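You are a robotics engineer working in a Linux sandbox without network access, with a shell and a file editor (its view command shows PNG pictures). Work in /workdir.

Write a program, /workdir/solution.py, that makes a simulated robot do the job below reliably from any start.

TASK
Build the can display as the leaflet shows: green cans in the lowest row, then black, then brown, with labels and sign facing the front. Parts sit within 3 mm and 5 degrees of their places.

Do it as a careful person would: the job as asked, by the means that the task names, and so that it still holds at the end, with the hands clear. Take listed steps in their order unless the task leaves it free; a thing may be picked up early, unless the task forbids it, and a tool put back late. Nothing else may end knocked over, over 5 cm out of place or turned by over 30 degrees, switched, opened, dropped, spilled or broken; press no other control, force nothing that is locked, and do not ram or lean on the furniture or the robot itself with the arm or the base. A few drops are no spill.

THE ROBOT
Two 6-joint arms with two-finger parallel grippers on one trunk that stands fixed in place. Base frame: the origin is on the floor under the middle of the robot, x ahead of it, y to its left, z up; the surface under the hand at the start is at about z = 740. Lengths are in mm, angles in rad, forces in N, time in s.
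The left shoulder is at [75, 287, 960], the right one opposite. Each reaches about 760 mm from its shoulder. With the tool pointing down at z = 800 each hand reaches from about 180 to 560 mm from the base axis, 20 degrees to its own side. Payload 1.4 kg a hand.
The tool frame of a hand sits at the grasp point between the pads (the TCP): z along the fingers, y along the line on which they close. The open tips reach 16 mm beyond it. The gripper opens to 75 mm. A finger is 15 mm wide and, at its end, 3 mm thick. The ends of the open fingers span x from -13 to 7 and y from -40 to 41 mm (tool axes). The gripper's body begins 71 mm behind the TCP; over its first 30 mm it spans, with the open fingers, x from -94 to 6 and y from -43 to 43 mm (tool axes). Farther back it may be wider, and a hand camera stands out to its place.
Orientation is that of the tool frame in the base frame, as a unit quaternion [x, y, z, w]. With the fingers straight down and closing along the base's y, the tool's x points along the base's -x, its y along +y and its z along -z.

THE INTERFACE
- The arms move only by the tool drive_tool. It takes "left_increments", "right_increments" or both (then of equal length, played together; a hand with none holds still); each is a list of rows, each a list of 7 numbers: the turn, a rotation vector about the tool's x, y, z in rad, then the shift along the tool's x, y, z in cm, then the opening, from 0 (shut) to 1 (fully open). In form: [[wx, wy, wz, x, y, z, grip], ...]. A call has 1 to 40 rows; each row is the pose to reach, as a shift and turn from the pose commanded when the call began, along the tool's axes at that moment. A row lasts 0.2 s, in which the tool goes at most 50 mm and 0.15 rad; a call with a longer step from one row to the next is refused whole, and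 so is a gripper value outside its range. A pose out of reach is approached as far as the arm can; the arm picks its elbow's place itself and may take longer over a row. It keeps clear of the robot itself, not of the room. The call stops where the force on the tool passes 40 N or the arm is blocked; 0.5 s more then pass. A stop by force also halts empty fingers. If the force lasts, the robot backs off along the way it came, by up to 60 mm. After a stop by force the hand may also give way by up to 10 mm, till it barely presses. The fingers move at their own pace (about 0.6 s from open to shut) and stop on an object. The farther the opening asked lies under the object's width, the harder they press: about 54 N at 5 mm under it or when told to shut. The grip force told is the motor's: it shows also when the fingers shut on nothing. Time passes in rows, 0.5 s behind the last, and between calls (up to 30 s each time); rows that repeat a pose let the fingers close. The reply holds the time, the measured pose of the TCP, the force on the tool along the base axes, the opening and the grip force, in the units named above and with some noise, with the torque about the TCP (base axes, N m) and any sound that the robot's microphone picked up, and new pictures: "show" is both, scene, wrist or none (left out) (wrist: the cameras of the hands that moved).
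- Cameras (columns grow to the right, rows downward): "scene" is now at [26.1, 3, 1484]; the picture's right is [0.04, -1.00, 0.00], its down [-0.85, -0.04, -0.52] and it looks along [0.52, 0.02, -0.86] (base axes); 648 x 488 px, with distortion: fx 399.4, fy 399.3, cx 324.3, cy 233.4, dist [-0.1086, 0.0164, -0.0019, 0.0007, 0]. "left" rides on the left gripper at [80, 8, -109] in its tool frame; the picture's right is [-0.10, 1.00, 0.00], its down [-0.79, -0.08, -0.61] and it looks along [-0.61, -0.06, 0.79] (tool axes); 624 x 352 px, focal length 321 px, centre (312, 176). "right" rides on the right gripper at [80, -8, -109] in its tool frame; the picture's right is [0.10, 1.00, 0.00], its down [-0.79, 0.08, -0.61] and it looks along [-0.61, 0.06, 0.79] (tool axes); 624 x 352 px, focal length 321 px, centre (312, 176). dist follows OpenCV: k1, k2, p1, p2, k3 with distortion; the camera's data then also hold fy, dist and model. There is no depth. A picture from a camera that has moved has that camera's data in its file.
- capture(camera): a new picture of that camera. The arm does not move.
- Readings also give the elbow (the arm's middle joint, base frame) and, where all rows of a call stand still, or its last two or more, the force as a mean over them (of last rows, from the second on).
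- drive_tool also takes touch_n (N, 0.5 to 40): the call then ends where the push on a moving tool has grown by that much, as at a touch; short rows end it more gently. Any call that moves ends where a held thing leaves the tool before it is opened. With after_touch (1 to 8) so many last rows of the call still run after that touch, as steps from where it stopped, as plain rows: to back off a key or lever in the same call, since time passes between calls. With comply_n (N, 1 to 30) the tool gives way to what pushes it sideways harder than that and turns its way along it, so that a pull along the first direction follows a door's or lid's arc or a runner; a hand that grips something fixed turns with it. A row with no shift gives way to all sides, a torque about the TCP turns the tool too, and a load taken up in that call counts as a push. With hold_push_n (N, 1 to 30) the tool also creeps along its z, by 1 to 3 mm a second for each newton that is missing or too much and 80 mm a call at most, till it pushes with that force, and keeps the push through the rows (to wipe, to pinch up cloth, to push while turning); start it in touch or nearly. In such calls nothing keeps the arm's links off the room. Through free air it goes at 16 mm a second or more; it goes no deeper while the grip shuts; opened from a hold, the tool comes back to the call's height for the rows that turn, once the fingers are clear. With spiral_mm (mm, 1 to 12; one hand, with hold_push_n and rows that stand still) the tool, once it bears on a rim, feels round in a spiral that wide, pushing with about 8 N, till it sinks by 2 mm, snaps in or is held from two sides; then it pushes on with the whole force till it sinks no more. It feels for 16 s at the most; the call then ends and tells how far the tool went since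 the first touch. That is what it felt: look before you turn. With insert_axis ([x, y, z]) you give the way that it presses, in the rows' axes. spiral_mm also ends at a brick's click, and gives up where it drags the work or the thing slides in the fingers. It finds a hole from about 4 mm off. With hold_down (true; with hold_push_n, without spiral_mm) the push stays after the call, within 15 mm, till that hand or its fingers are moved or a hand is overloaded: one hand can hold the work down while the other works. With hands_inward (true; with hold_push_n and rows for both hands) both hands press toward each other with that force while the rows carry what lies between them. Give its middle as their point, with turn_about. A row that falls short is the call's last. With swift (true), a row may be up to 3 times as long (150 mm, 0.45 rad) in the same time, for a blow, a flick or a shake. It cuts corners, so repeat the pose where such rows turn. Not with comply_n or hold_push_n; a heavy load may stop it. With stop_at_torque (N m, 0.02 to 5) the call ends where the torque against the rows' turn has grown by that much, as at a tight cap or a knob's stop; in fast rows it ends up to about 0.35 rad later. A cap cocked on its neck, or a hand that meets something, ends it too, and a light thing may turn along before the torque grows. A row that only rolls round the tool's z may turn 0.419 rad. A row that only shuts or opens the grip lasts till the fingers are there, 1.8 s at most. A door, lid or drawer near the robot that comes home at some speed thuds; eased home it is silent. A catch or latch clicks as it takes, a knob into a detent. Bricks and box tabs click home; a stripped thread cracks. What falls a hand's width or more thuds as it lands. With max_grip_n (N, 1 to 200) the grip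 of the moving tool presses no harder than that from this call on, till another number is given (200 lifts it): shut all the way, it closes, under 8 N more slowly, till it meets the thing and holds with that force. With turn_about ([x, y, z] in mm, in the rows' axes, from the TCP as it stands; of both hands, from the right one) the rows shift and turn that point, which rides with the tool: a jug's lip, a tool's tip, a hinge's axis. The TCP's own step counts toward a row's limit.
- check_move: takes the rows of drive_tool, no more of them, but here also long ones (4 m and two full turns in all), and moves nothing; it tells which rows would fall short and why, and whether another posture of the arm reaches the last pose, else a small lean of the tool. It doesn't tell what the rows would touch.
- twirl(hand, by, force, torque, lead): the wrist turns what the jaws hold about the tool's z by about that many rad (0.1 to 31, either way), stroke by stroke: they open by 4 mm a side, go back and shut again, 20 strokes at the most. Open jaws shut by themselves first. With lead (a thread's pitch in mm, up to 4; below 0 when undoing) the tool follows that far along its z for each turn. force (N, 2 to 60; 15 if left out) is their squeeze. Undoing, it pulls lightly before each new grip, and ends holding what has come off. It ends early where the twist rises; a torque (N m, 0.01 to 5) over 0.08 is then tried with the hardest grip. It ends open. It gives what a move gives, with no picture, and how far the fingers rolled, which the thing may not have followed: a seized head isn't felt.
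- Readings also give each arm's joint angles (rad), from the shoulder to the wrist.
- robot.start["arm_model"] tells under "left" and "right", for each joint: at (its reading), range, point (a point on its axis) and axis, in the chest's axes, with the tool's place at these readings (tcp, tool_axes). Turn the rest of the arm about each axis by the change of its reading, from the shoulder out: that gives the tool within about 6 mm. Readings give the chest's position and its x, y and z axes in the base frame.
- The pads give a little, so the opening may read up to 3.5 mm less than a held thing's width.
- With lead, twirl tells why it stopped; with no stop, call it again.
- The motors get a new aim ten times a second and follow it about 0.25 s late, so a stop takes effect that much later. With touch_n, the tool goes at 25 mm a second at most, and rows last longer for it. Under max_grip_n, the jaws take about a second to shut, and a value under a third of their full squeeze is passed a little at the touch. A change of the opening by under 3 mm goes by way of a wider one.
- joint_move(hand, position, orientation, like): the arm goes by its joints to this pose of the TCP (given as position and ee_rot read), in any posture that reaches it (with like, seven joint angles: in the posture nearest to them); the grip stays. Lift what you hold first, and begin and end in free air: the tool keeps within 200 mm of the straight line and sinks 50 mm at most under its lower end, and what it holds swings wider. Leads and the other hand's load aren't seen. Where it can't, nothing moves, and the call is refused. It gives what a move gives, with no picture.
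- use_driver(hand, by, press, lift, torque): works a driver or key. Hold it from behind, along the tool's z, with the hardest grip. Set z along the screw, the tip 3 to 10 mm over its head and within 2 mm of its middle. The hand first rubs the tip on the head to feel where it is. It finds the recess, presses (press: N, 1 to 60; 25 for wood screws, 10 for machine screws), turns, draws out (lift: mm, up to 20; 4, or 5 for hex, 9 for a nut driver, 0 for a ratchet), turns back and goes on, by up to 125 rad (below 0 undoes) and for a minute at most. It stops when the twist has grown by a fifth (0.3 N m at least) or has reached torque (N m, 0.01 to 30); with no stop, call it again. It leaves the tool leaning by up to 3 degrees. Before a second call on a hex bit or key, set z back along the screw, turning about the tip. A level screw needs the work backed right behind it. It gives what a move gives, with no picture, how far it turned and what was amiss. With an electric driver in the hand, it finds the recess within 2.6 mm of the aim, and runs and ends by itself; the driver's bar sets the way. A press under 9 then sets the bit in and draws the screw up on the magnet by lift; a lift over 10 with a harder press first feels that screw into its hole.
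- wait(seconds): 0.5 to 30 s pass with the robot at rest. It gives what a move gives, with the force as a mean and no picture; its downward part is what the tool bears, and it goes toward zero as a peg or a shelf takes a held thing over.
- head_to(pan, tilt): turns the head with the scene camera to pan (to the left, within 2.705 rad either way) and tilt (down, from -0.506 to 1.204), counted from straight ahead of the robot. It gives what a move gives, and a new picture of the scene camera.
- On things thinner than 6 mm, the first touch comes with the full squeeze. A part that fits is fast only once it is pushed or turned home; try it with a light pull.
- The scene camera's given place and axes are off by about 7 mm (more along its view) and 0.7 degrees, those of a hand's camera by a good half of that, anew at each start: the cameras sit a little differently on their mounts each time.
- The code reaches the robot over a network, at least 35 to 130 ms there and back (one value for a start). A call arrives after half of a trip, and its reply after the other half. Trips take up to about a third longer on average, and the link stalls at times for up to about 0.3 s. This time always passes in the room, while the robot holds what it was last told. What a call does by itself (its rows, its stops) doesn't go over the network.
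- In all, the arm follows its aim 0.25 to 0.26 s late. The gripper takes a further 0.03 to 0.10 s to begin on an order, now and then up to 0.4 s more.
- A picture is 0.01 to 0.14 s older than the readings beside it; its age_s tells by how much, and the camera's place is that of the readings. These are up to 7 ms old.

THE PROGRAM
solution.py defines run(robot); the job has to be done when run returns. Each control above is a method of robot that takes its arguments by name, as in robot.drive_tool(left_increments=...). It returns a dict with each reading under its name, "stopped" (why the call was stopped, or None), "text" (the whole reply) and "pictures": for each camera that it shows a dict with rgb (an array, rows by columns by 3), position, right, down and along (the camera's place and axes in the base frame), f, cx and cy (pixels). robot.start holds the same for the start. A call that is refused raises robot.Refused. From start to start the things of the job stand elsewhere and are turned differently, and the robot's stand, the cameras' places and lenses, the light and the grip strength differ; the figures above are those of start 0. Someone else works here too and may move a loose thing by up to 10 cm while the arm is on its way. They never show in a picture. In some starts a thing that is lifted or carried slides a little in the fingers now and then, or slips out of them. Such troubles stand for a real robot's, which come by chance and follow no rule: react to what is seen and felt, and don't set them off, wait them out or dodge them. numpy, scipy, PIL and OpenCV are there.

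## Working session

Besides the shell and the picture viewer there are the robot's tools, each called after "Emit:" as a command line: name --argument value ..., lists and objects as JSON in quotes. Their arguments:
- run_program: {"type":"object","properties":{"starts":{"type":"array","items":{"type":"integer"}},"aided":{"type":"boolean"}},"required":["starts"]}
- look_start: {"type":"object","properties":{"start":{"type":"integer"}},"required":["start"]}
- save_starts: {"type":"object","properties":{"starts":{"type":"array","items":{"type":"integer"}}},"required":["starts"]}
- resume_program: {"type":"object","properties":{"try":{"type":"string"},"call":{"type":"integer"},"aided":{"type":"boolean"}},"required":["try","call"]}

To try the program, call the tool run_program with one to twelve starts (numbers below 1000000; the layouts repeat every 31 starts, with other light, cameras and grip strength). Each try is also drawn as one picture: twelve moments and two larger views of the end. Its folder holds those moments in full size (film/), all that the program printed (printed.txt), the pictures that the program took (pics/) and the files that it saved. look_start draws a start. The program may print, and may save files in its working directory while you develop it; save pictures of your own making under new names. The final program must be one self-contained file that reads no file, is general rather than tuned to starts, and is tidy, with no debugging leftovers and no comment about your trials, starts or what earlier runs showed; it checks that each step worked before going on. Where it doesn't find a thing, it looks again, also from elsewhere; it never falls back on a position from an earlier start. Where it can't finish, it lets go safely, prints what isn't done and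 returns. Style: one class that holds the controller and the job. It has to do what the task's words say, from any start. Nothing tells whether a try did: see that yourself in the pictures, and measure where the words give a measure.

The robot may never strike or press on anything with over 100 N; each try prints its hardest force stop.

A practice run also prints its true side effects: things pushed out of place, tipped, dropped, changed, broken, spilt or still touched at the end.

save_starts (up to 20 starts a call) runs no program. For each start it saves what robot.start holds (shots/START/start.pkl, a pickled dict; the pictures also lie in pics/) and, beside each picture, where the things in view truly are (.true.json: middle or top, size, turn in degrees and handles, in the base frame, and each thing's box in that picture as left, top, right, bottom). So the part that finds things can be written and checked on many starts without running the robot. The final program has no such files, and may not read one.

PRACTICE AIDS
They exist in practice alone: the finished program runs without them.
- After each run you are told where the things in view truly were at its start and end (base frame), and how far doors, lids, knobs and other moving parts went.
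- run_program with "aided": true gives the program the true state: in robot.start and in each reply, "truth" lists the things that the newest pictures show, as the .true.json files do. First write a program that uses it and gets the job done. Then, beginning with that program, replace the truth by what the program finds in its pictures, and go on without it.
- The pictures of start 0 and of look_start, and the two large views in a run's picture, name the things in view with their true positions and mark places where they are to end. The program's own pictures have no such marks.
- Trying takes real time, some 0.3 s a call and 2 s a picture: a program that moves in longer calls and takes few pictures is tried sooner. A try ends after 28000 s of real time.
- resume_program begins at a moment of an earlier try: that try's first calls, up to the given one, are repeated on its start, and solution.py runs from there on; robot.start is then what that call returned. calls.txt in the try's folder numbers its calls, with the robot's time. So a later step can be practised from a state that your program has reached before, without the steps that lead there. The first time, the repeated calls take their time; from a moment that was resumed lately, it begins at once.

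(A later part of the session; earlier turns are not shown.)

```bash
cd /workdir && cat src/e_est.py
```

```text
# ------------------------------------------------------------------ the robot at work

STOCK = {'base': 1, 'long row': 2, 'short row': 1, 'side': 2, 'sign': 1, 'can': 8}
REST_FLOOR = TABLE + 8
FREE = 1e4
SURE_OF_FRONT, GOOD_PLAN, ATTEMPTS = 0.12, 12.0, 10
BASE_SPOT, FACING = (375.0, 30.0), -np.pi / 2
BASE_DRAG, BASE_GYRATION = 5.0, 130.0
UNSEEN_ROOM = [((150, -900, 0), (1000, 900, TABLE + 185)), ((620, -900, 0), (1000, 900, 1200)),
               ((-300, 465, 0), (1000, 900, 2000))]
# Per arm: the place of its root; zero, flex, sag and play of its joints; its camera's mount; the remainder.
ARM_DOUBT = np.array([spread(18, 1.0), [0.03, 0.03, 0.04, 0.08, 0.06, 0.06], [0.15] * 3 + [0.4] * 3,
                      [0.002] * 3 + [0.02] * 3, [0.003] * 6, spread((3, 3, 4.5), 0.3), spread(0.7, 0.17)])
ROOT, ERRORS, MOUNT, SLACK = 0, slice(1, 5), 5, 6


class DisplayBuilder:
    """Keeps a picture of the world, moves the arms in it and builds the display."""

    def __init__(self, robot):
        self.robot = robot
        self.random = np.random.default_rng(0)
        self.state, self.covariance = np.zeros(0), np.zeros((0, 0))
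        self.head = Record(name='scene', slot=self.allot(spread((6, 6, 9), 0.6)))
        self.left, self.right = self.hands = [self.make_hand(name) for name in ('left', 'right')]
        self.parts, self.base = [], None
        self.room = Record(parent=None, pose=shift(), slot=self.allot(np.zeros(6)), front=175.0, left=450.0,
                           rest=[], solids=solids_of(UNSEEN_ROOM, shift()))
        self.places = make_places()
        self.take_readings(robot.start)

    def make_hand(self, name):
        start = self.robot.start
        arm = arm_geometry(start, name)
        joints = np.array(start[name + '_joint angles'])[JOINTS]
        tool = shift(*arm.root) @ link_frames(arm, joints)[6]
        view = make_view(start['pictures'][name])
        mask_own_hand(view, inverse(tool) @ view.told, FULL_OPENING)
        return Record(name=name, arm=arm, slot=self.allot(ARM_DOUBT.ravel()), joints=joints, aim=joints, command=tool,
                      mount=inverse(tool) @ view.told, field=Record(mask=view.mask, focal=view.focal, centre=view.centre),
                      grip=FULL_OPENING,
                      way=np.zeros(6, int), lags=FRICTION_LAG.copy(), side=1 if name == 'left' else -1, held=None)

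    # ---- what is believed about arms, cameras and parts

    def allot(self, doubt):
        first = len(self.state)
        self.state = np.concatenate([self.state, np.zeros(len(doubt))])
        self.covariance = np.pad(self.covariance, (0, len(doubt)))
        self.covariance[first:, first:] = np.diag(np.square(doubt))
        return np.arange(first, len(self.state))

    def errors(self, hand):
        return self.state[hand.slot].reshape(-1, 6)

    def true_joints(self, hand):
        terms = error_terms(hand.arm, hand.joints, hand.joints - hand.aim)
        return hand.joints + (terms * self.errors(hand)[ERRORS]).sum(axis=0)

    def root(self, hand):
        return shift(*hand.arm.root) @ nudge(self.errors(hand)[ROOT])

    def links(self, hand, joints):
        frames = self.root(hand) @ link_frames(hand.arm, joints)
        frames[..., 6, :, :] = frames[..., 6, :, :] @ nudge(self.errors(hand)[SLACK])
        return frames

    def frame(self, thing):
        """The true pose of a hand, a view or a part, and its nudge per change of the state."""
        rates = np.zeros((6, len(self.state)))
        if thing is None:
            return shift(), rates
        if hasattr(thing, 'arm'):
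            frames = self.links(thing, self.true_joints(thing))
            tool = frames[6]
            axes, pivots = joint_axes(thing.arm, frames)
            twists = np.c_[np.cross(axes, tool[:3, 3] - pivots) @ tool[:3, :3], axes @ tool[:3, :3]].T
            terms = error_terms(thing.arm, thing.joints, thing.joints - thing.aim)
            rates[:, thing.slot] = np.hstack([adjoint(inverse(tool) @ self.root(thing)),
                                              *(twists * term for term in terms), np.zeros((6, 6)), np.eye(6)])
            return tool, rates
        local = thing.pose @ nudge(self.state[thing.slot])
        outer, rates = self.frame(thing.parent)
        rates = adjoint(inverse(local)) @ rates
        rates[:, thing.slot] += np.eye(6)
        return outer @ local, rates

    def where(self, thing):
        return self.frame(thing)[0]

    def relation(self, viewer, thing):
        """The pose of a thing as seen from another, and its nudge per change of the state."""
        (a, a_rates), (b, b_rates) = self.frame(viewer), self.frame(thing)
        seen = inverse(a) @ b
        return seen, b_rates - adjoint(inverse(seen)) @ a_rates

    def doubt(self, viewer, thing):
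        rates = self.relation(viewer, thing)[1]
        return rates @ self.covariance @ rates.T

    def fuse(self, viewer, thing, seen, information):
        """Takes in a measured pose of a thing: one iterated Kalman update."""
        total = np.zeros(len(self.state))
        for _ in range(3):
            expected, rates = self.relation(viewer, thing)
            cross = self.covariance @ rates.T
            gain = cross @ np.linalg.solve(np.eye(6) + information @ rates @ cross, information)
            step = gain @ (offset(expected, seen) + rates @ total) - total
            self.state, total = self.state + step, total + step
        self.covariance = self.covariance - gain @ cross.T
        self.covariance = (self.covariance + self.covariance.T) / 2
        for part in self.parts:
            part.pose = part.pose @ nudge(self.state[part.slot])
            self.state[part.slot] = 0

    def pin(self, viewer, thing, seen, doubt):
        self.fuse(viewer, thing, seen, np.diag(1 / np.square(doubt)))

    def loosen(self, part, doubt):
        self.covariance[part.slot, part.slot] += np.square(doubt)

    def restate(self, slot, rates):
        """Lets these numbers of the state stand for this mix of the old ones."""
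        self.covariance[slot] = rates @ self.covariance
        self.covariance[:, slot] = self.covariance @ rates.T

    def attach(self, part, parent):
        """Makes a part ride with a hand or another part, or with nothing."""
        part.pose, rates = self.relation(parent, part)
        part.parent = parent
        self.restate(part.slot, rates)

    def put(self, part, parent, t, doubt):
        """Forgets where a part was and takes it to be at t."""
        part.parent, part.pose = parent, t
        self.restate(part.slot, np.zeros((6, len(self.state))))
        self.loosen(part, doubt)

    def turn_belief(self, part, angle):
        """Turns what is believed of a part about its own upright axis."""
        part.pose = part.pose @ spin(Z, angle)
        self.restate(part.slot, adjoint(spin(Z, -angle)) @ np.eye(len(self.state))[part.slot])

    def take_readings(self, reply):
        for hand in self.hands:
            joints = np.array(reply[hand.name + '_joint angles'])[JOINTS]
            if reply.get('stopped'):
                hand.command = shift(*hand.arm.root) @ link_frames(hand.arm, joints)[6]
                hand.aim = joints
            kept, slack = np.exp(-norm(joints - hand.joints) / 0.6), hand.slot[-6:]
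            self.state[slack] *= kept
            self.restate(slack, kept * np.eye(len(self.state))[slack])
            self.covariance[slack, slack] += (1 - kept ** 2) * ARM_DOUBT[SLACK] ** 2
            hand.joints, hand.opening = joints, reply[hand.name + '_grip_width']

    def of_kind(self, *kinds):
        return [part for part in self.parts if part.shape.kind in kinds]

    def solids(self, parts):
        return [solid for part in parts for solid in solids_of(part.shape.boxes, self.where(part), part.shape.round)]

    def in_room(self, solids):
        t = self.where(self.room)
        return [(t @ middle, half, is_round) for middle, half, is_round in solids]

    def balls(self, hand):
        return arm_balls(self.links(hand, self.true_joints(hand)), hand.opening)

    # ---- seeing

    def picture(self, camera):
        """A new view from the head or a hand."""
        view = make_view(self.robot.capture(camera=camera.name)['pictures'][camera.name])
        if camera is self.head:
            view.parent, view.pose, view.slot = None, view.told, camera.slot
            return view
        view.parent, view.pose, view.slot = camera, camera.mount, camera.slot.reshape(-1, 6)[MOUNT]
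        if camera.opening > FULL_OPENING - 3 and np.trace(self.doubt(camera, view)[:3, :3]) > 0.5:
            self.match_fingers(view, camera)
        mask_own_hand(view, self.relation(camera, view)[0], camera.opening)
        view.maps.clear()
        return view

    def match_fingers(self, view, hand):
        """Finds how the camera really sits on the hand, from the fingers in its picture."""
        expected = self.relation(view, hand)[0]
        edges = finger_edges(hand.opening)
        edges = edges[project(view, apply(expected, edges[:, 0]))[:, 1] < 255]
        fit = match(view, edges, expected, self.doubt(view, hand), self.random)
        if fit.share > 0.5 and fit.lead > 0.05:
            self.take_fit(view, hand, fit)

    def take_fit(self, view, thing, fit):
        floor = np.diag(spread(0.1 + norm(fit.pose[:3, 3]) / 1500, 0.1) ** 2)
        self.fuse(view, thing, fit.seen, fit.information @ inverse(np.eye(6) + floor @ fit.information))

    def unhidden(self, view, camera, points, part=None):
        """Which points of the room this view shows. The part that they lie on hides none of them."""
        shown = in_picture(view, apply(inverse(camera), points))
        if shown.any():
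            eye, rest = camera[:3, 3], points[shown]
            if not hasattr(view, 'solids'):
                view.solids = [(other, self.solids([other])) for other in self.parts if not other.lost]
                view.balls = [self.balls(hand) for hand in self.hands if hand is not view.parent]
            solids = self.in_room(self.room.rest) + [solid for other, own in view.solids if other is not part for solid in own]
            hidden = behind_solids(eye, rest, solids, -0.3)
            for centres, radii in view.balls:
                hidden |= behind_balls(eye, rest, centres, radii + 5)
            shown[shown] = ~hidden
        return shown

    def visible_edges(self, view, camera, shape, t, part=None):
        eye = apply(inverse(t), camera[:3, 3])
        edges = outline_from(shape, eye)
        rays = unit(eye - edges[:, 0])
        facing = np.einsum('nkj,nj->nk', edges[:, 2:4], rays).max(axis=1) > 0.08
        edges = edges[facing & (np.abs((edges[:, 1] * rays).sum(axis=1)) < 0.95)]
        edges = edges[self.unhidden(view, camera, apply(t, edges[:, 0]), part)]
        if shape.round:
            return edges
        return edges[~behind_solids(eye, edges[:, 0], solids_of(shape.boxes[:3] if shape.pegs else shape.boxes, shift()), -0.6)]

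    def fit_part(self, view, part):
        """The fit of a part in a view, or None if too little of it is in sight."""
        camera, t = self.where(view), self.where(part)
        edges = self.visible_edges(view, camera, part.shape, t, part)
        if len(edges) < 25:
            return None
        doubt = self.doubt(view, part) + np.diag(spread(0.3, 0.1) ** 2)
        fit = match(view, edges, inverse(camera) @ t, doubt, self.random)
        moved = norm(project(view, apply(fit.pose, edges[:, 0])) - project(view, apply(inverse(camera) @ t, edges[:, 0])))
        if moved.mean() > 6:
            edges = self.visible_edges(view, t @ inverse(fit.pose), part.shape, t, part)
            if len(edges) < 25:
                return None
            again = refine(view, edges, inverse(camera) @ t, doubt, fit.pose)
            vars(fit).update(vars(again))
        fit.count = len(edges)
        fit.good = fit.share > 0.5 and fit.lead > 0.06 and fit.surprise < 30
        return fit

    def look(self, camera):
        """Takes a picture and brings every part in it up to date. Gives the view."""
        view = self.picture(camera)
        self.match_all(view)
        self.match_each(view)
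        if len(view.missed) > max(len(view.seen), 1):
            self.loosen(camera, spread(3, 0.3) if camera is self.head else ARM_DOUBT.ravel() * 0.6)
            self.match_all(view)
            self.match_each(view)
        for number in view.seen:
            self.read_print(view, self.parts[number])
        return view

    def match_all(self, view):
        """Where the camera's pose is in doubt, finds it from all standing parts at once."""
        parts = [part for part in self.parts if not part.lost and (part.parent is None or part.place)]
        if not parts or np.trace(self.doubt(view, parts[0])[:3, :3]) < 25:
            return
        camera, anchor = self.where(view), self.where(parts[0])
        edges = []
        for part in parts:
            t = self.where(part)
            own, t = self.visible_edges(view, camera, part.shape, t, part), inverse(anchor) @ t
            edges.append(own @ t[:3, :3].T + np.outer(np.eye(5)[0], t[:3, 3]))
        edges = np.vstack(edges)
        if len(edges) > 60:
            fit = match(view, edges, inverse(camera) @ anchor, self.doubt(view, parts[0]), self.random)
            if fit.share > 0.2 and fit.lead > 0.03:
                middle = shift(*edges[:, 0].mean(axis=0))
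                rough = adjoint(middle) * spread(3, 0.8)
                self.fuse(view, parts[0], fit.seen, fit.information @ inverse(np.eye(6) + rough @ rough.T @ fit.information))

    def match_each(self, view):
        eye = self.where(view)
        waiting = [(len(self.visible_edges(view, eye, part.shape, self.where(part), part)), i)
                   for i, part in enumerate(self.parts) if not part.lost]
        waiting = [self.parts[i] for count, i in sorted(waiting, reverse=True) if count >= 25]
        view.seen, view.missed = [], []
        for _ in range(2):
            before, view.missed = len(view.seen), []
            for part in waiting:
                fit = self.fit_part(view, part)
                if fit and fit.good:
                    self.take_fit(view, part, fit)
                    view.seen.append(part.number)
                elif fit and fit.share < 0.4:
                    view.missed.append(part.number)
            waiting = [part for part in waiting if part.number not in view.seen]
            if len(view.seen) == before:
                break

    def read_print(self, view, part):
        """Learns from what is printed on a part which way it faces."""
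        camera, t = self.where(view), self.where(part)
        scale = view.focal[0] / norm(t[:3, 3] - camera[:3, 3])

        def sample(points, normals):
            points, normals = apply(t, points), normals @ t[:3, :3].T
            facing = (unit(camera[:3, 3] - points) * normals).sum(axis=-1)
            shown = self.unhidden(view, camera, points.reshape(-1, 3), part).reshape(facing.shape)
            colours = np.maximum(colours_at(view, project(view, apply(inverse(camera), points))), 0) + 8
            return colours, shown * np.maximum(facing - 0.2, 0)

        if part.shape.round:
            colours, weights = sample(26.2 * LABEL_NORMALS + LABEL_HEIGHTS[:, None, None] * EZ, LABEL_NORMALS)
            if weights.sum() > 100:
                self.read_label(part, colours, weights, np.sqrt(weights.sum()) * scale / 20)
        elif part.shape.marks is not None and part.place is None:
            for sign in (1, -1):
                colours, weights = sample(part.shape.marks * (sign, sign, 1), -sign * EY)
                greenness = np.log(colours[:, 1] / colours[:, 0]) - part.shape.plain
                part.front += sign * scale * np.mean(weights * np.clip(greenness / 0.1, -1, 1.5))
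            if part.front < 0:
                self.turn_belief(part, np.pi)
                part.front *= -1

    def read_label(self, part, colours, weights, worth):
        scores = max((label_match(colours, weights, colour) for colour in ROW_COLOURS), key=np.max)
        turn, lead = lead_of(scores)
        worth *= np.clip(lead / 0.2, 0.2, 1)
        part.tones.append((*label_tones(colours, weights, turn), worth))
        part.label = 0.6 * part.label + worth * scores
        turn, part.front = lead_of(part.label)
        part.label = np.roll(part.label, -turn)
        self.turn_belief(part, turn * RAD)

    def colour_of(self, can):
        """The three greenest cans are the green ones, and the two brownest of the rest the brown."""
        def tone(part, which):
            tones = np.array(part.tones + [(-0.1, -0.5, 0.01)])
            return np.average(tones[:, which], weights=tones[:, 2])

        cans = sorted(self.of_kind('can'), key=lambda part: -tone(part, 0))
        cans[3:] = sorted(cans[3:], key=lambda part: -tone(part, 1))
        return ('green', 'green', 'green', 'brown', 'brown', 'black', 'black', 'black')[
            [part.number for part in cans].index(can.number)]

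    def search(self, view, shape, floor, low, high, most, part=None):
        """Fits of a shape, upright on this floor, in places that no other part takes. The best come first."""
        camera = self.where(view)
        taken = self.solids([other for other in self.parts if other is not part and not other.lost])
        doubt = np.diag(spread((3, 3, 5), (0.5, 0.5, 2)) ** 2)
        fits = []
        for t, merit in candidates(view, camera, shape, floor, low, high, 6 + 2 * most):
            edges = self.visible_edges(view, camera, shape, t, part)
            if len(edges) >= (30 if shape.round else 60) and np.mean(distances(apply(t, shape.hull), taken) < 0) < 0.1:
                fits.append(match(view, edges, inverse(camera) @ t, doubt, self.random))
                fits[-1].place, fits[-1].merit = t, merit
        return sorted((fit for fit in fits if fit.share > 0.4), key=lambda fit: -fit.merit - 0.3 * fit.share)

    def discover(self, view):
        """Adds the parts that this view shows and that were not known yet."""
        for kind, count in STOCK.items():
            shape, wanted = SHAPES[kind], count - len(self.of_kind(kind))
            floor = REST_FLOOR if kind in ('side', 'sign') else TABLE
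            for fit in self.search(view, shape, floor, (180, -620), (800, 620), wanted) if wanted else []:
                overlap = np.mean(distances(apply(fit.place, shape.hull), self.solids(self.parts)) < 2)
                if len(self.of_kind(kind)) < count and overlap < 0.1:
                    part = Record(number=len(self.parts), shape=shape, parent=None, pose=fit.place, lost=False,
                                  slot=self.allot(self.standing_doubt(shape, 30, 5)), place=None, front=0.0,
                                  tones=[], label=np.zeros(360), share=fit.share)
                    self.parts.append(part)
                    self.take_fit(view, part, fit)
        vars(view).pop('solids', None)

    @staticmethod
    def standing_doubt(shape, mm, degrees):
        lean = {'side': (1.5, 0.1), 'sign': (3.0, 0.1)}.get(shape.kind, (0.03, 0.03))
        return spread((mm, mm, 0.2), (*lean, degrees))
```

```bash
cd /workdir && cat src/f_move.py src/g_plan.py
```

```text
    # ---- moving an arm

    def joints_for(self, hand, tools):
        """The true joint angles for these poses of the tool, and how far (rad) they keep from the limits."""
        errors = self.errors(hand)
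        joints, elbow = solve_arm(hand.arm, inverse(self.root(hand)) @ tools @ inverse(nudge(errors[SLACK])))
        return joints, np.minimum(self.leeway(hand, joints), elbow - LEAST_BEND)

    def leeway(self, hand, joints):
        read = joints - (error_terms(hand.arm, joints, 0.0) * self.errors(hand)[ERRORS]).sum(axis=-2)
        return np.minimum(read - hand.arm.limits[:, 0], hand.arm.limits[:, 1] - read).min(axis=-1) - 0.05

    def load_lag(self, hand, joints, wrench=None):
        """How far the joints give way under what the hand holds, or under a force and moment on it."""
        frames = link_frames(hand.arm, joints)
        if wrench is not None:
            turning = (joint_axes(hand.arm, frames)[0] * wrench[..., None, 3:]).sum(axis=-1)
            return (torques(hand.arm, frames, 6, NONE, wrench[..., None, :3]) + turning) / STIFFNESS
        if hand.held is None:
            return np.zeros_like(joints)
        shape = hand.held.shape
        return torques(hand.arm, frames, 6, apply(hand.held.pose, shape.middle), -9.81 * shape.kg * EZ) / STIFFNESS

    def aims_for(self, hand, path, wrench=None):
        """The commands under which the joints truly take this path, against friction and load."""
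        last, ways = self.true_joints(hand), []
        for joints in path:
            moves = np.abs(joints - last) > 0.002
            hand.way, last = np.where(moves, joints > last, hand.way), np.where(moves, joints, last)
            ways.append(hand.way)
        lag, read = hand.lags[np.array(ways), range(6)] + self.load_lag(hand, path, wrench), path
        for _ in range(2):
            read = path - (error_terms(hand.arm, read, lag) * self.errors(hand)[ERRORS]).sum(axis=-2)
        return read - lag

    def drive(self, hand, aims, grips=None):
        """Plays joint commands as rows of drive_tool."""
        def tool_at(joints):
            return shift(*hand.arm.root) @ link_frames(hand.arm, joints)[6]

        rows, last, grip = [], hand.aim, hand.grip
        for aim, next_grip in zip(aims, grips or [hand.grip] * len(aims)):
            aim = np.clip(aim, hand.arm.limits[:, 0] + 0.005, hand.arm.limits[:, 1] - 0.005)
            step = offset(tool_at(last), tool_at(aim))
            count = int(max(norm(step[:3]) / 47, norm(step[3:]) / 0.142)) + 1
            rows += [(last + (aim - last) * (i + 1) / count, grip if i + 1 < count else next_grip) for i in range(count)]
            last, grip = aim, next_grip
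        for first in range(0, len(rows), 40):
            chunk, increments = rows[first:first + 40], []
            for aim, grip in chunk:
                step = offset(hand.command, tool_at(aim))
                increments.append([float(value) for value in (*step[3:], *step[:3] / 10, grip / FULL_OPENING)])
            reply = self.robot.drive_tool(**{hand.name + '_increments': increments})
            hand.aim, hand.grip = chunk[-1]
            hand.command = tool_at(hand.aim)
            self.take_readings(reply)
            if reply.get('stopped'):
                raise RuntimeError(f"the {hand.name} arm stopped: {reply['stopped']}")

    def follow(self, hand, path, free=True):
        """Takes the joints along a path. In free air, the lag at its end tells their friction."""
        self.drive(hand, self.aims_for(hand, np.array(path)))
        if free:
            now, usual = (hand.way, range(6)), FRICTION_LAG[hand.way, range(6)]
            lag = hand.joints - hand.aim - self.load_lag(hand, hand.joints)
            hand.lags[now] += 0.7 * (np.clip(lag, usual - 0.025, usual + 0.025) - hand.lags[now])

    def glide(self, hand, tools, step=8.0, free=True):
        """Takes the tool straight from pose to pose, so many mm in a row."""
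        way = [self.where(hand)]
        for tool in tools:
            way += between(way[-1], tool, step, step / 130)
        joints, leeway = self.joints_for(hand, np.array(way[1:]))
        if leeway.min() < -0.06:
            raise RuntimeError(f'the {hand.name} arm cannot reach that far')
        self.follow(hand, joints, free)

    def settle(self, hand, tool, within):
        """Corrects the tool's pose till it is within so many mm, on a lever of 100 mm for turns."""
        for _ in range(4):
            miss = offset(self.where(hand), tool)
            if max(norm(miss[:3]), 100 * norm(miss[3:])) < within:
                break
            self.glide(hand, [tool])

    def set_grip(self, hand, opening):
        """Moves the fingers, after taking the strain out of the joints."""
        if abs(opening - hand.grip) > 0.5:
            self.drive(hand, [hand.joints] * 3, [hand.grip, opening, opening])

    # ---- finding a way

    def obstacles(self, *without):
        """All solids but the table, the parts in a hand and those named."""
        skip = {part.number for part in (*without, *(hand.held for hand in self.hands)) if part is not None}
        return self.in_room(self.room.solids + self.room.rest) + solids_of(TRUNK, shift()) + self.solids(
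            [part for part in self.parts if part.number not in skip and not part.lost])

    def clearance(self, hand, joints, solids):
        """How far the arm and what it holds keep from the table, the solids and the other arm."""
        frames = self.links(hand, joints)
        centres, radii = arm_balls(frames, hand.opening)
        if hand.held is not None:
            hull = apply(hand.held.pose, hand.held.shape.hull)
            centres = np.concatenate([centres, apply(frames[:, 6], hull)], axis=1)
            radii = np.concatenate([radii, np.zeros(len(hull))])
        gaps = np.minimum(distances(centres, solids), centres[..., Z] - TABLE)
        other = self.other(hand)
        middles, sizes = self.balls(other)
        middles, sizes = middles[FINGERS - 1::2], sizes[FINGERS - 1::2] + 25
        gaps = np.minimum(gaps, (norm(centres[:, :, None] - middles) - sizes).min(axis=2))
        return (gaps - radii).min(axis=1)

    def other(self, hand):
        return self.left if hand is self.right else self.right

    def route(self, hand, goal, wanted):
        """The shortest chain of postures to the goal that keeps clear, or None. Its ends may be tight."""
        solids = self.obstacles()
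        ends = np.array([self.true_joints(hand), goal])
        tools = self.links(hand, np.linspace(*ends, 4))[:, 6]
        lifts = [shift(-back, 0, up) @ tools for up in (25, 60, 110, 170, 230) for back in (0, up / 2)]
        lifted, leeway = self.joints_for(hand, np.vstack(lifts))
        shares = self.random.uniform(-0.1, 1.1, (90, 1))
        strays = ends[0] + shares * (ends[1] - ends[0]) + self.random.normal((0, -0.15, 0, 0, 0, 0), 0.25, (90, 6))
        nodes = np.vstack([ends, lifted[leeway > 0], strays[self.leeway(hand, strays) > 0]])
        end_gaps, end_marks = self.clearance(hand, ends, solids), self.marks(hand, ends)

        def apart(a, b):
            return norm(a - b).max(axis=-1)

        def clear(joints):
            away = apart(self.marks(hand, joints)[:, None], end_marks)
            need = np.minimum((end_gaps - 1.5 + np.maximum(away - 10, 0) * wanted / 130).min(axis=1), wanted)
            return self.clearance(hand, joints, solids) >= need

        nodes = nodes[clear(nodes)]
        marks = self.marks(hand, nodes)
        lengths = apart(marks[:, None], marks) + 100 * np.abs(nodes[:, None] - nodes).max(axis=2)
        high = 1 + np.maximum(marks[:, 0, Z] - TABLE - 100, 0) / (1000 if hand.held is None else 300)
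        costs, passed = lengths * (high[:, None] + high) / 2 + 40, set()
        for _ in range(150):
            before = dijkstra(costs, indices=0, return_predecessors=True)[1]
            chain = [1]
            while chain[0] > 0:
                chain.insert(0, before[chain[0]])
            if chain[0] < 0:
                break
            for a, b in zip(chain, chain[1:]):
                if (a, b) not in passed and not clear(np.linspace(nodes[a], nodes[b], int(lengths[a, b] / 16) + 3)).all():
                    costs[a, b] = costs[b, a] = 0
                    break
                passed.add((a, b))
            else:
                return nodes[chain]
        return None

    def marks(self, hand, joints):
        """Three points that ride with the tool, to measure how far apart postures are."""
        return apply(self.links(hand, joints)[:, 6], [(0, 0, 0), (90, 0, -110), (0, 90, 0)])

    def travel(self, hand, tool):
        """Takes the tool to a pose by a clear way, gently at each corner."""
        goal = self.joints_for(hand, tool)[0]
        unsure = np.sqrt(np.trace(self.doubt(self.room, hand)[:3, :3]))
        for wanted in (20 + min(unsure, 20), 14, 8):
            chain = self.route(hand, goal, wanted)
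            if chain is not None:
                break
        else:
            raise RuntimeError(f'no clear way for the {hand.name} arm')
        path, tools = [], self.links(hand, chain)[:, 6]
        for a, b, here, there in zip(chain, chain[1:], tools, tools[1:]):
            step = offset(here, there)
            count = int(max(norm(step[:3]) / (34 if hand.held is None else 28), norm(step[3:]) / 0.11)) + 3
            pace = np.minimum(np.minimum(np.arange(count) + 0.5, np.arange(count)[::-1] + 0.5), 2.0)
            path += [a + (b - a) * share for share in np.cumsum(pace) / pace.sum()]
        self.follow(hand, path)

    def park(self, hand):
        """Brings a hand out of the head's sight and the other arm's way."""
        tool = shift(240, 360 * hand.side, 1080) @ spin(Z, 0.3 * hand.side) @ spin(Y, -0.6) @ DOWN
        if norm(self.where(hand)[:3, 3] - tool[:3, 3]) > 60:
            self.travel(hand, tool)

    def peek(self, hand, points, normal=None, count=1):
        """Looks at some points through a hand's camera, from where it sees the most of them."""
        middle = points.mean(axis=0)
        heading = np.arctan2(*(middle - hand.arm.root)[1::-1])
        sight = hand.mount[:3, :3] @ unit((0, -0.2, 1))
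        tools = np.array([shift(*middle) @ spin(Z, heading + turn * RAD) @ spin(Y, -tilt * RAD) @ DOWN
                          @ shift(*-hand.mount[:3, 3] - far * sight)
                          for turn in range(-100, 101, 20) for tilt in range(-30, 50, 15) for far in (260, 330, 400)])
        joints, leeway = self.joints_for(hand, tools)
        solids = self.obstacles()
        unsure = np.sqrt(np.trace(self.doubt(self.room, hand)[:3, :3]))
        usable = (leeway > 0.05) & (self.clearance(hand, joints, solids) > 30 + min(unsure, 25))
        tools, joints = tools[usable], joints[usable]
        merits, (centres, radii) = np.zeros(len(tools)), self.balls(self.other(hand))
        for i, camera in enumerate(tools @ hand.mount):
            eye = camera[:3, 3]
            shown = in_picture(hand.field, apply(inverse(camera), points))
            shown &= ~behind_solids(eye, points, solids, -1) & ~behind_balls(eye, points, centres, radii)
            facing = 1.0 if normal is None else np.maximum(unit(eye - points) @ normal - 0.2, 0)
            merits[i] = np.mean(shown * facing / np.sqrt(norm(eye - points)))
        merits *= self.random.uniform(0.85, 1, len(tools)) / (1 + 0.15 * joints[:, 5] ** 2)
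        view = None
        for _ in range(count if merits.any() else 0):
            away = norm(self.marks(hand, joints) - self.marks(hand, hand.joints[None])).max(axis=1)
            best = tools[np.argmax(merits / (1 + away / 1500))]
            self.travel(hand, best)
            view = self.look(hand)
            merits *= np.minimum(norm(tools[:, :3, :3] - best[:3, :3]).max(axis=1), 0.5)
        return view

    # ---- planning: grasps, free spots and the base's way

    def loose(self, *kinds):
        return [part for part in self.of_kind(*kinds) if part.place is None and not part.lost]

    def grasp_costs(self, hand, part, t, among=None, solids=None, placing=False):
        """What each grasp of a part costs with the part at t; infinite if the hand cannot take it."""
        grasps = GRASPS[part.shape.kind]
        costs = np.full(len(grasps.costs), np.inf)
        chosen = np.arange(len(costs)) if among is None else np.flatnonzero(np.isfinite(among))
        tools = t @ grasps.tools[chosen]
        joints, leeway = self.joints_for(hand, np.array([tools, backed(tools, HOVER / 2), backed(tools), shift(z=40) @ tools]))
        leeway = leeway.min(axis=0)
        chosen, joints, leeway = chosen[leeway > 0.02], joints[:, leeway > 0.02], leeway[leeway > 0.02]
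        if len(chosen):
            openings = np.minimum(grasps.openings, grasps.widths + 12) if placing else grasps.openings
            centres, radii = arm_balls(self.links(hand, joints[:3]), openings[chosen])
            gaps = distances(centres, self.obstacles(part) if solids is None else solids)
            body = centres[..., FINGERS:, :]
            own = np.minimum(distances(body, solids_of(part.shape.boxes, t, part.shape.round)), body[..., Z] - TABLE)
            gaps[..., FINGERS:] = np.minimum(gaps[..., FINGERS:], own) - 3
            gaps = (gaps - radii).min(axis=(0, 2))
            strain = 0.12 / (leeway + 0.04) + 8 / np.maximum(gaps, 1) + 0.5 * np.abs(joints[0, :, 4] - np.pi / 2) ** 2
            costs[chosen] = np.where(gaps > 1.5, grasps.costs[chosen] + strain, np.inf)
        return costs

    def plan(self, part, goals, for_good):
        """The cheapest way to take a part straight to one of the goals: (cost, hand, grasp, goal)."""
        best = (np.inf, None, None, None)
        for hand in self.hands:
            here = self.grasp_costs(hand, part, self.where(part))
            if for_good:
                here[GRASPS[part.shape.kind].costs >= WEB_COST] = np.inf
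            for goal in goals:
                total = here + self.grasp_costs(hand, part, goal, here, placing=True)
                if total.min() < best[0]:
                    best = (total.min(), hand, total.argmin(), goal)
        return best

    def free_spots(self, part, zone):
        """Poses on the table where a part would stand clear of the others and of a zone."""
        room, step = self.where(self.room), 5.0
        grid = np.stack(np.meshgrid(np.arange(100, 900, step), np.arange(-700, 760, step), TABLE + 10, indexing='ij'), axis=-1)[:, :, 0]
        local = apply(inverse(room), grid)
        others = self.solids([other for other in self.parts if other is not part and not other.lost])
        space = np.min([distances(grid, others + self.in_room(self.room.rest)) - 24, distances(grid, zone) - 15,
                        distances(grid, self.in_room(self.room.solids)) - 10,
                        local[..., X] - self.room.front - 8, self.room.left - local[..., Y]], axis=0)
        here, count = self.where(part), 12000
        spots = spin(Z, self.random.uniform(-np.pi, np.pi, count))
        spots[:, :3, 3] = self.random.uniform((240, -480, TABLE), (680, 560, TABLE), (count, 3))
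        near = self.random.normal(0, (50, 50, 0.3), (count // 2, 3)) * self.random.uniform(0.2, 1.5, (count // 2, 1))
        spots[:len(near), :2, 3] = here[:2, 3] + near[:, :2]
        if not part.shape.round:
            spots[:len(near), :2, :2] = spin(Z, yaw_of(here) + near[:, 2])[:, :2, :2]
        cells = np.round((apply(spots, part.shape.hull[::2])[..., :2] - grid[0, 0, :2]) / step).astype(int)
        cells = np.clip(cells, 0, np.array(space.shape) - 1)
        return spots[space[cells[..., 0], cells[..., 1]].min(axis=1) > 0]

    def find_spot(self, part, zone, goals=None):
        """A free spot that a part can be taken to, and from which it can go on to a goal if any are given."""
        grasps, start = GRASPS[part.shape.kind], self.where(part)
        here = [self.grasp_costs(hand, part, start) for hand in self.hands]
        there = [np.min([self.grasp_costs(hand, part, goal, placing=True) for goal in goals], axis=0) if goals
                 else np.zeros_like(grasps.costs) for hand in self.hands]
        there = np.where(grasps.costs < WEB_COST, there, np.inf)
        if np.isinf(here).all() or np.isinf(there).all():
            return np.inf, None
        spots = self.free_spots(part, zone)
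        moved = norm(spots[:, :3, 3] - start[:3, 3]) + (0 if part.shape.round else 60) * norm(spots[:, :3, X] - start[:3, X])
        reach = np.min([norm(spots[:, :2, 3] - hand.arm.root[:2]) for hand in self.hands], axis=0)
        effort = (moved + 3 * np.maximum(reach - 450, 0)) / 100
        order = np.argsort(effort + self.random.exponential(0.3, len(spots)))
        solids, found = self.obstacles(part), []
        for i in np.concatenate([order[:20], order[20:400:10], order[400::max(len(order) // 40, 1)]]):
            costs = [self.grasp_costs(hand, part, spots[i], np.minimum(a, b), solids) for hand, a, b in zip(self.hands, here, there)]
            total = np.min(np.add(here, costs)) + np.min(there + costs) + effort[i]
            if np.isfinite(total):
                found.append((total, spots[i]))
            if len(found) == 8:
                break
        return min(found, key=lambda entry: entry[0], default=(np.inf, None))

    def in_zone(self, zone):
        return [part for part in self.loose('long row', 'short row', 'can')
                if distances(apply(self.where(part), part.shape.hull), zone).min() < 8]

    def plan_clearing(self, zone):
        """The moves, as (part, spot), that empty a zone, or None."""
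        waiting, moves = self.in_zone(zone), []
        real = [(part, part.pose) for part in waiting]
        while waiting:
            found = ((part, self.find_spot(part, zone)[1]) for part in waiting)
            part, spot = next(((part, spot) for part, spot in found if spot is not None), (None, None))
            if part is None:
                break
            part.pose = spot
            waiting.remove(part)
            moves.append((part, spot))
        for part, t in real:
            part.pose = t
        return None if waiting else moves

    def zone_for(self, part):
        """The room that a hand needs to take a part that others hem in."""
        solids, best = self.obstacles(*self.loose('long row', 'short row', 'can')), (np.inf, None)
        for hand in self.hands:
            costs = self.grasp_costs(hand, part, self.where(part), solids=solids)
            for grasp in np.argsort(costs)[:min(30, np.isfinite(costs).sum())]:
                tool = self.where(part) @ GRASPS[part.shape.kind].tools[grasp]
                zone = solids_of([((-45, -48, -70), (10, 48, TIP)), ((55, -30, -150), (118, 30, -88))], tool)
                best = min(best, (costs[grasp] + 5 * len(self.in_zone(zone)), zone), key=lambda entry: entry[0])
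        return best[1]

    def base_ways(self):
        """Ways, as lists of poses, on which the base can slide to its place and face the robot."""
        base = self.base
        fixed = self.obstacles(base, *self.of_kind('long row', 'short row'))
        start = self.where(base)
        (x0, y0), yaw = start[:2, 3], yaw_of(start)

        def gap(poses):
            return distances(apply(np.array(poses), base.shape.hull), fixed).min()

        def rightmost(x, yaws):
            return next((y for y in np.arange(BASE_SPOT[Y], 330, 6.0) if gap([flat(x, y, a) for a in yaws]) > 16), None)

        near = max(BASE_SPOT[X], apply(self.where(self.room), (self.room.front, 100, TABLE))[X] + 122)
        end, turn = rightmost(near, [FACING]), wrap(FACING - yaw)
        ways = []
        for turn in [turn] + [turn - np.sign(turn) * 2 * np.pi] * int(abs(turn) > 2.7):
            for x in near + np.array([0, 40, 80, 120]):
                y = rightmost(x, yaw + turn * np.linspace(0, 1, 13))
                for first in ([], [(x0, y, yaw)], [(x, y0, yaw)]) if None not in (y, end) else ():
                    stops = np.array([(x0, y0, yaw), *first, (x, y, yaw), (x, y, yaw + turn), (near, end, yaw + turn)])
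                    way = [flat(*stop) for a, b in zip(stops, stops[1:])
                           for stop in np.linspace(a, b, int(norm((b - a) * (1, 1, 170)) / 12) + 2)[1:]]
                    if gap(way) > min(gap([start]) - 2, 10):
                        ways.append(way)
                        break
        return ways

    def plan_stroke(self, way):
        """The hand and grasp that take the base farthest along a way, and how many poses that is."""
        base = self.base
        solids, best = self.obstacles(base), (-np.inf, None, None, 0)
        for hand in self.hands:
            alive = worst = self.grasp_costs(hand, base, self.where(base), solids=solids)
            last = None
            for count, t in enumerate(way, 1):
                rolls = self.joints_for(hand, t @ GRASPS['base'].tools)[0][:, 5]
                alive = self.grasp_costs(hand, base, t, alive, solids)
                alive[(np.abs(rolls) > 1.85) | (np.abs(rolls - (rolls if last is None else last)) > 1)] = np.inf
                worst, last = np.maximum(worst, alive), rolls
                if np.isinf(worst).all():
                    break
                merit = count - 2 * worst.min() + 8 * (count == len(way))
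                best = max(best, (merit, hand, worst.argmin(), count), key=lambda entry: entry[0])
        return best[1:]
```

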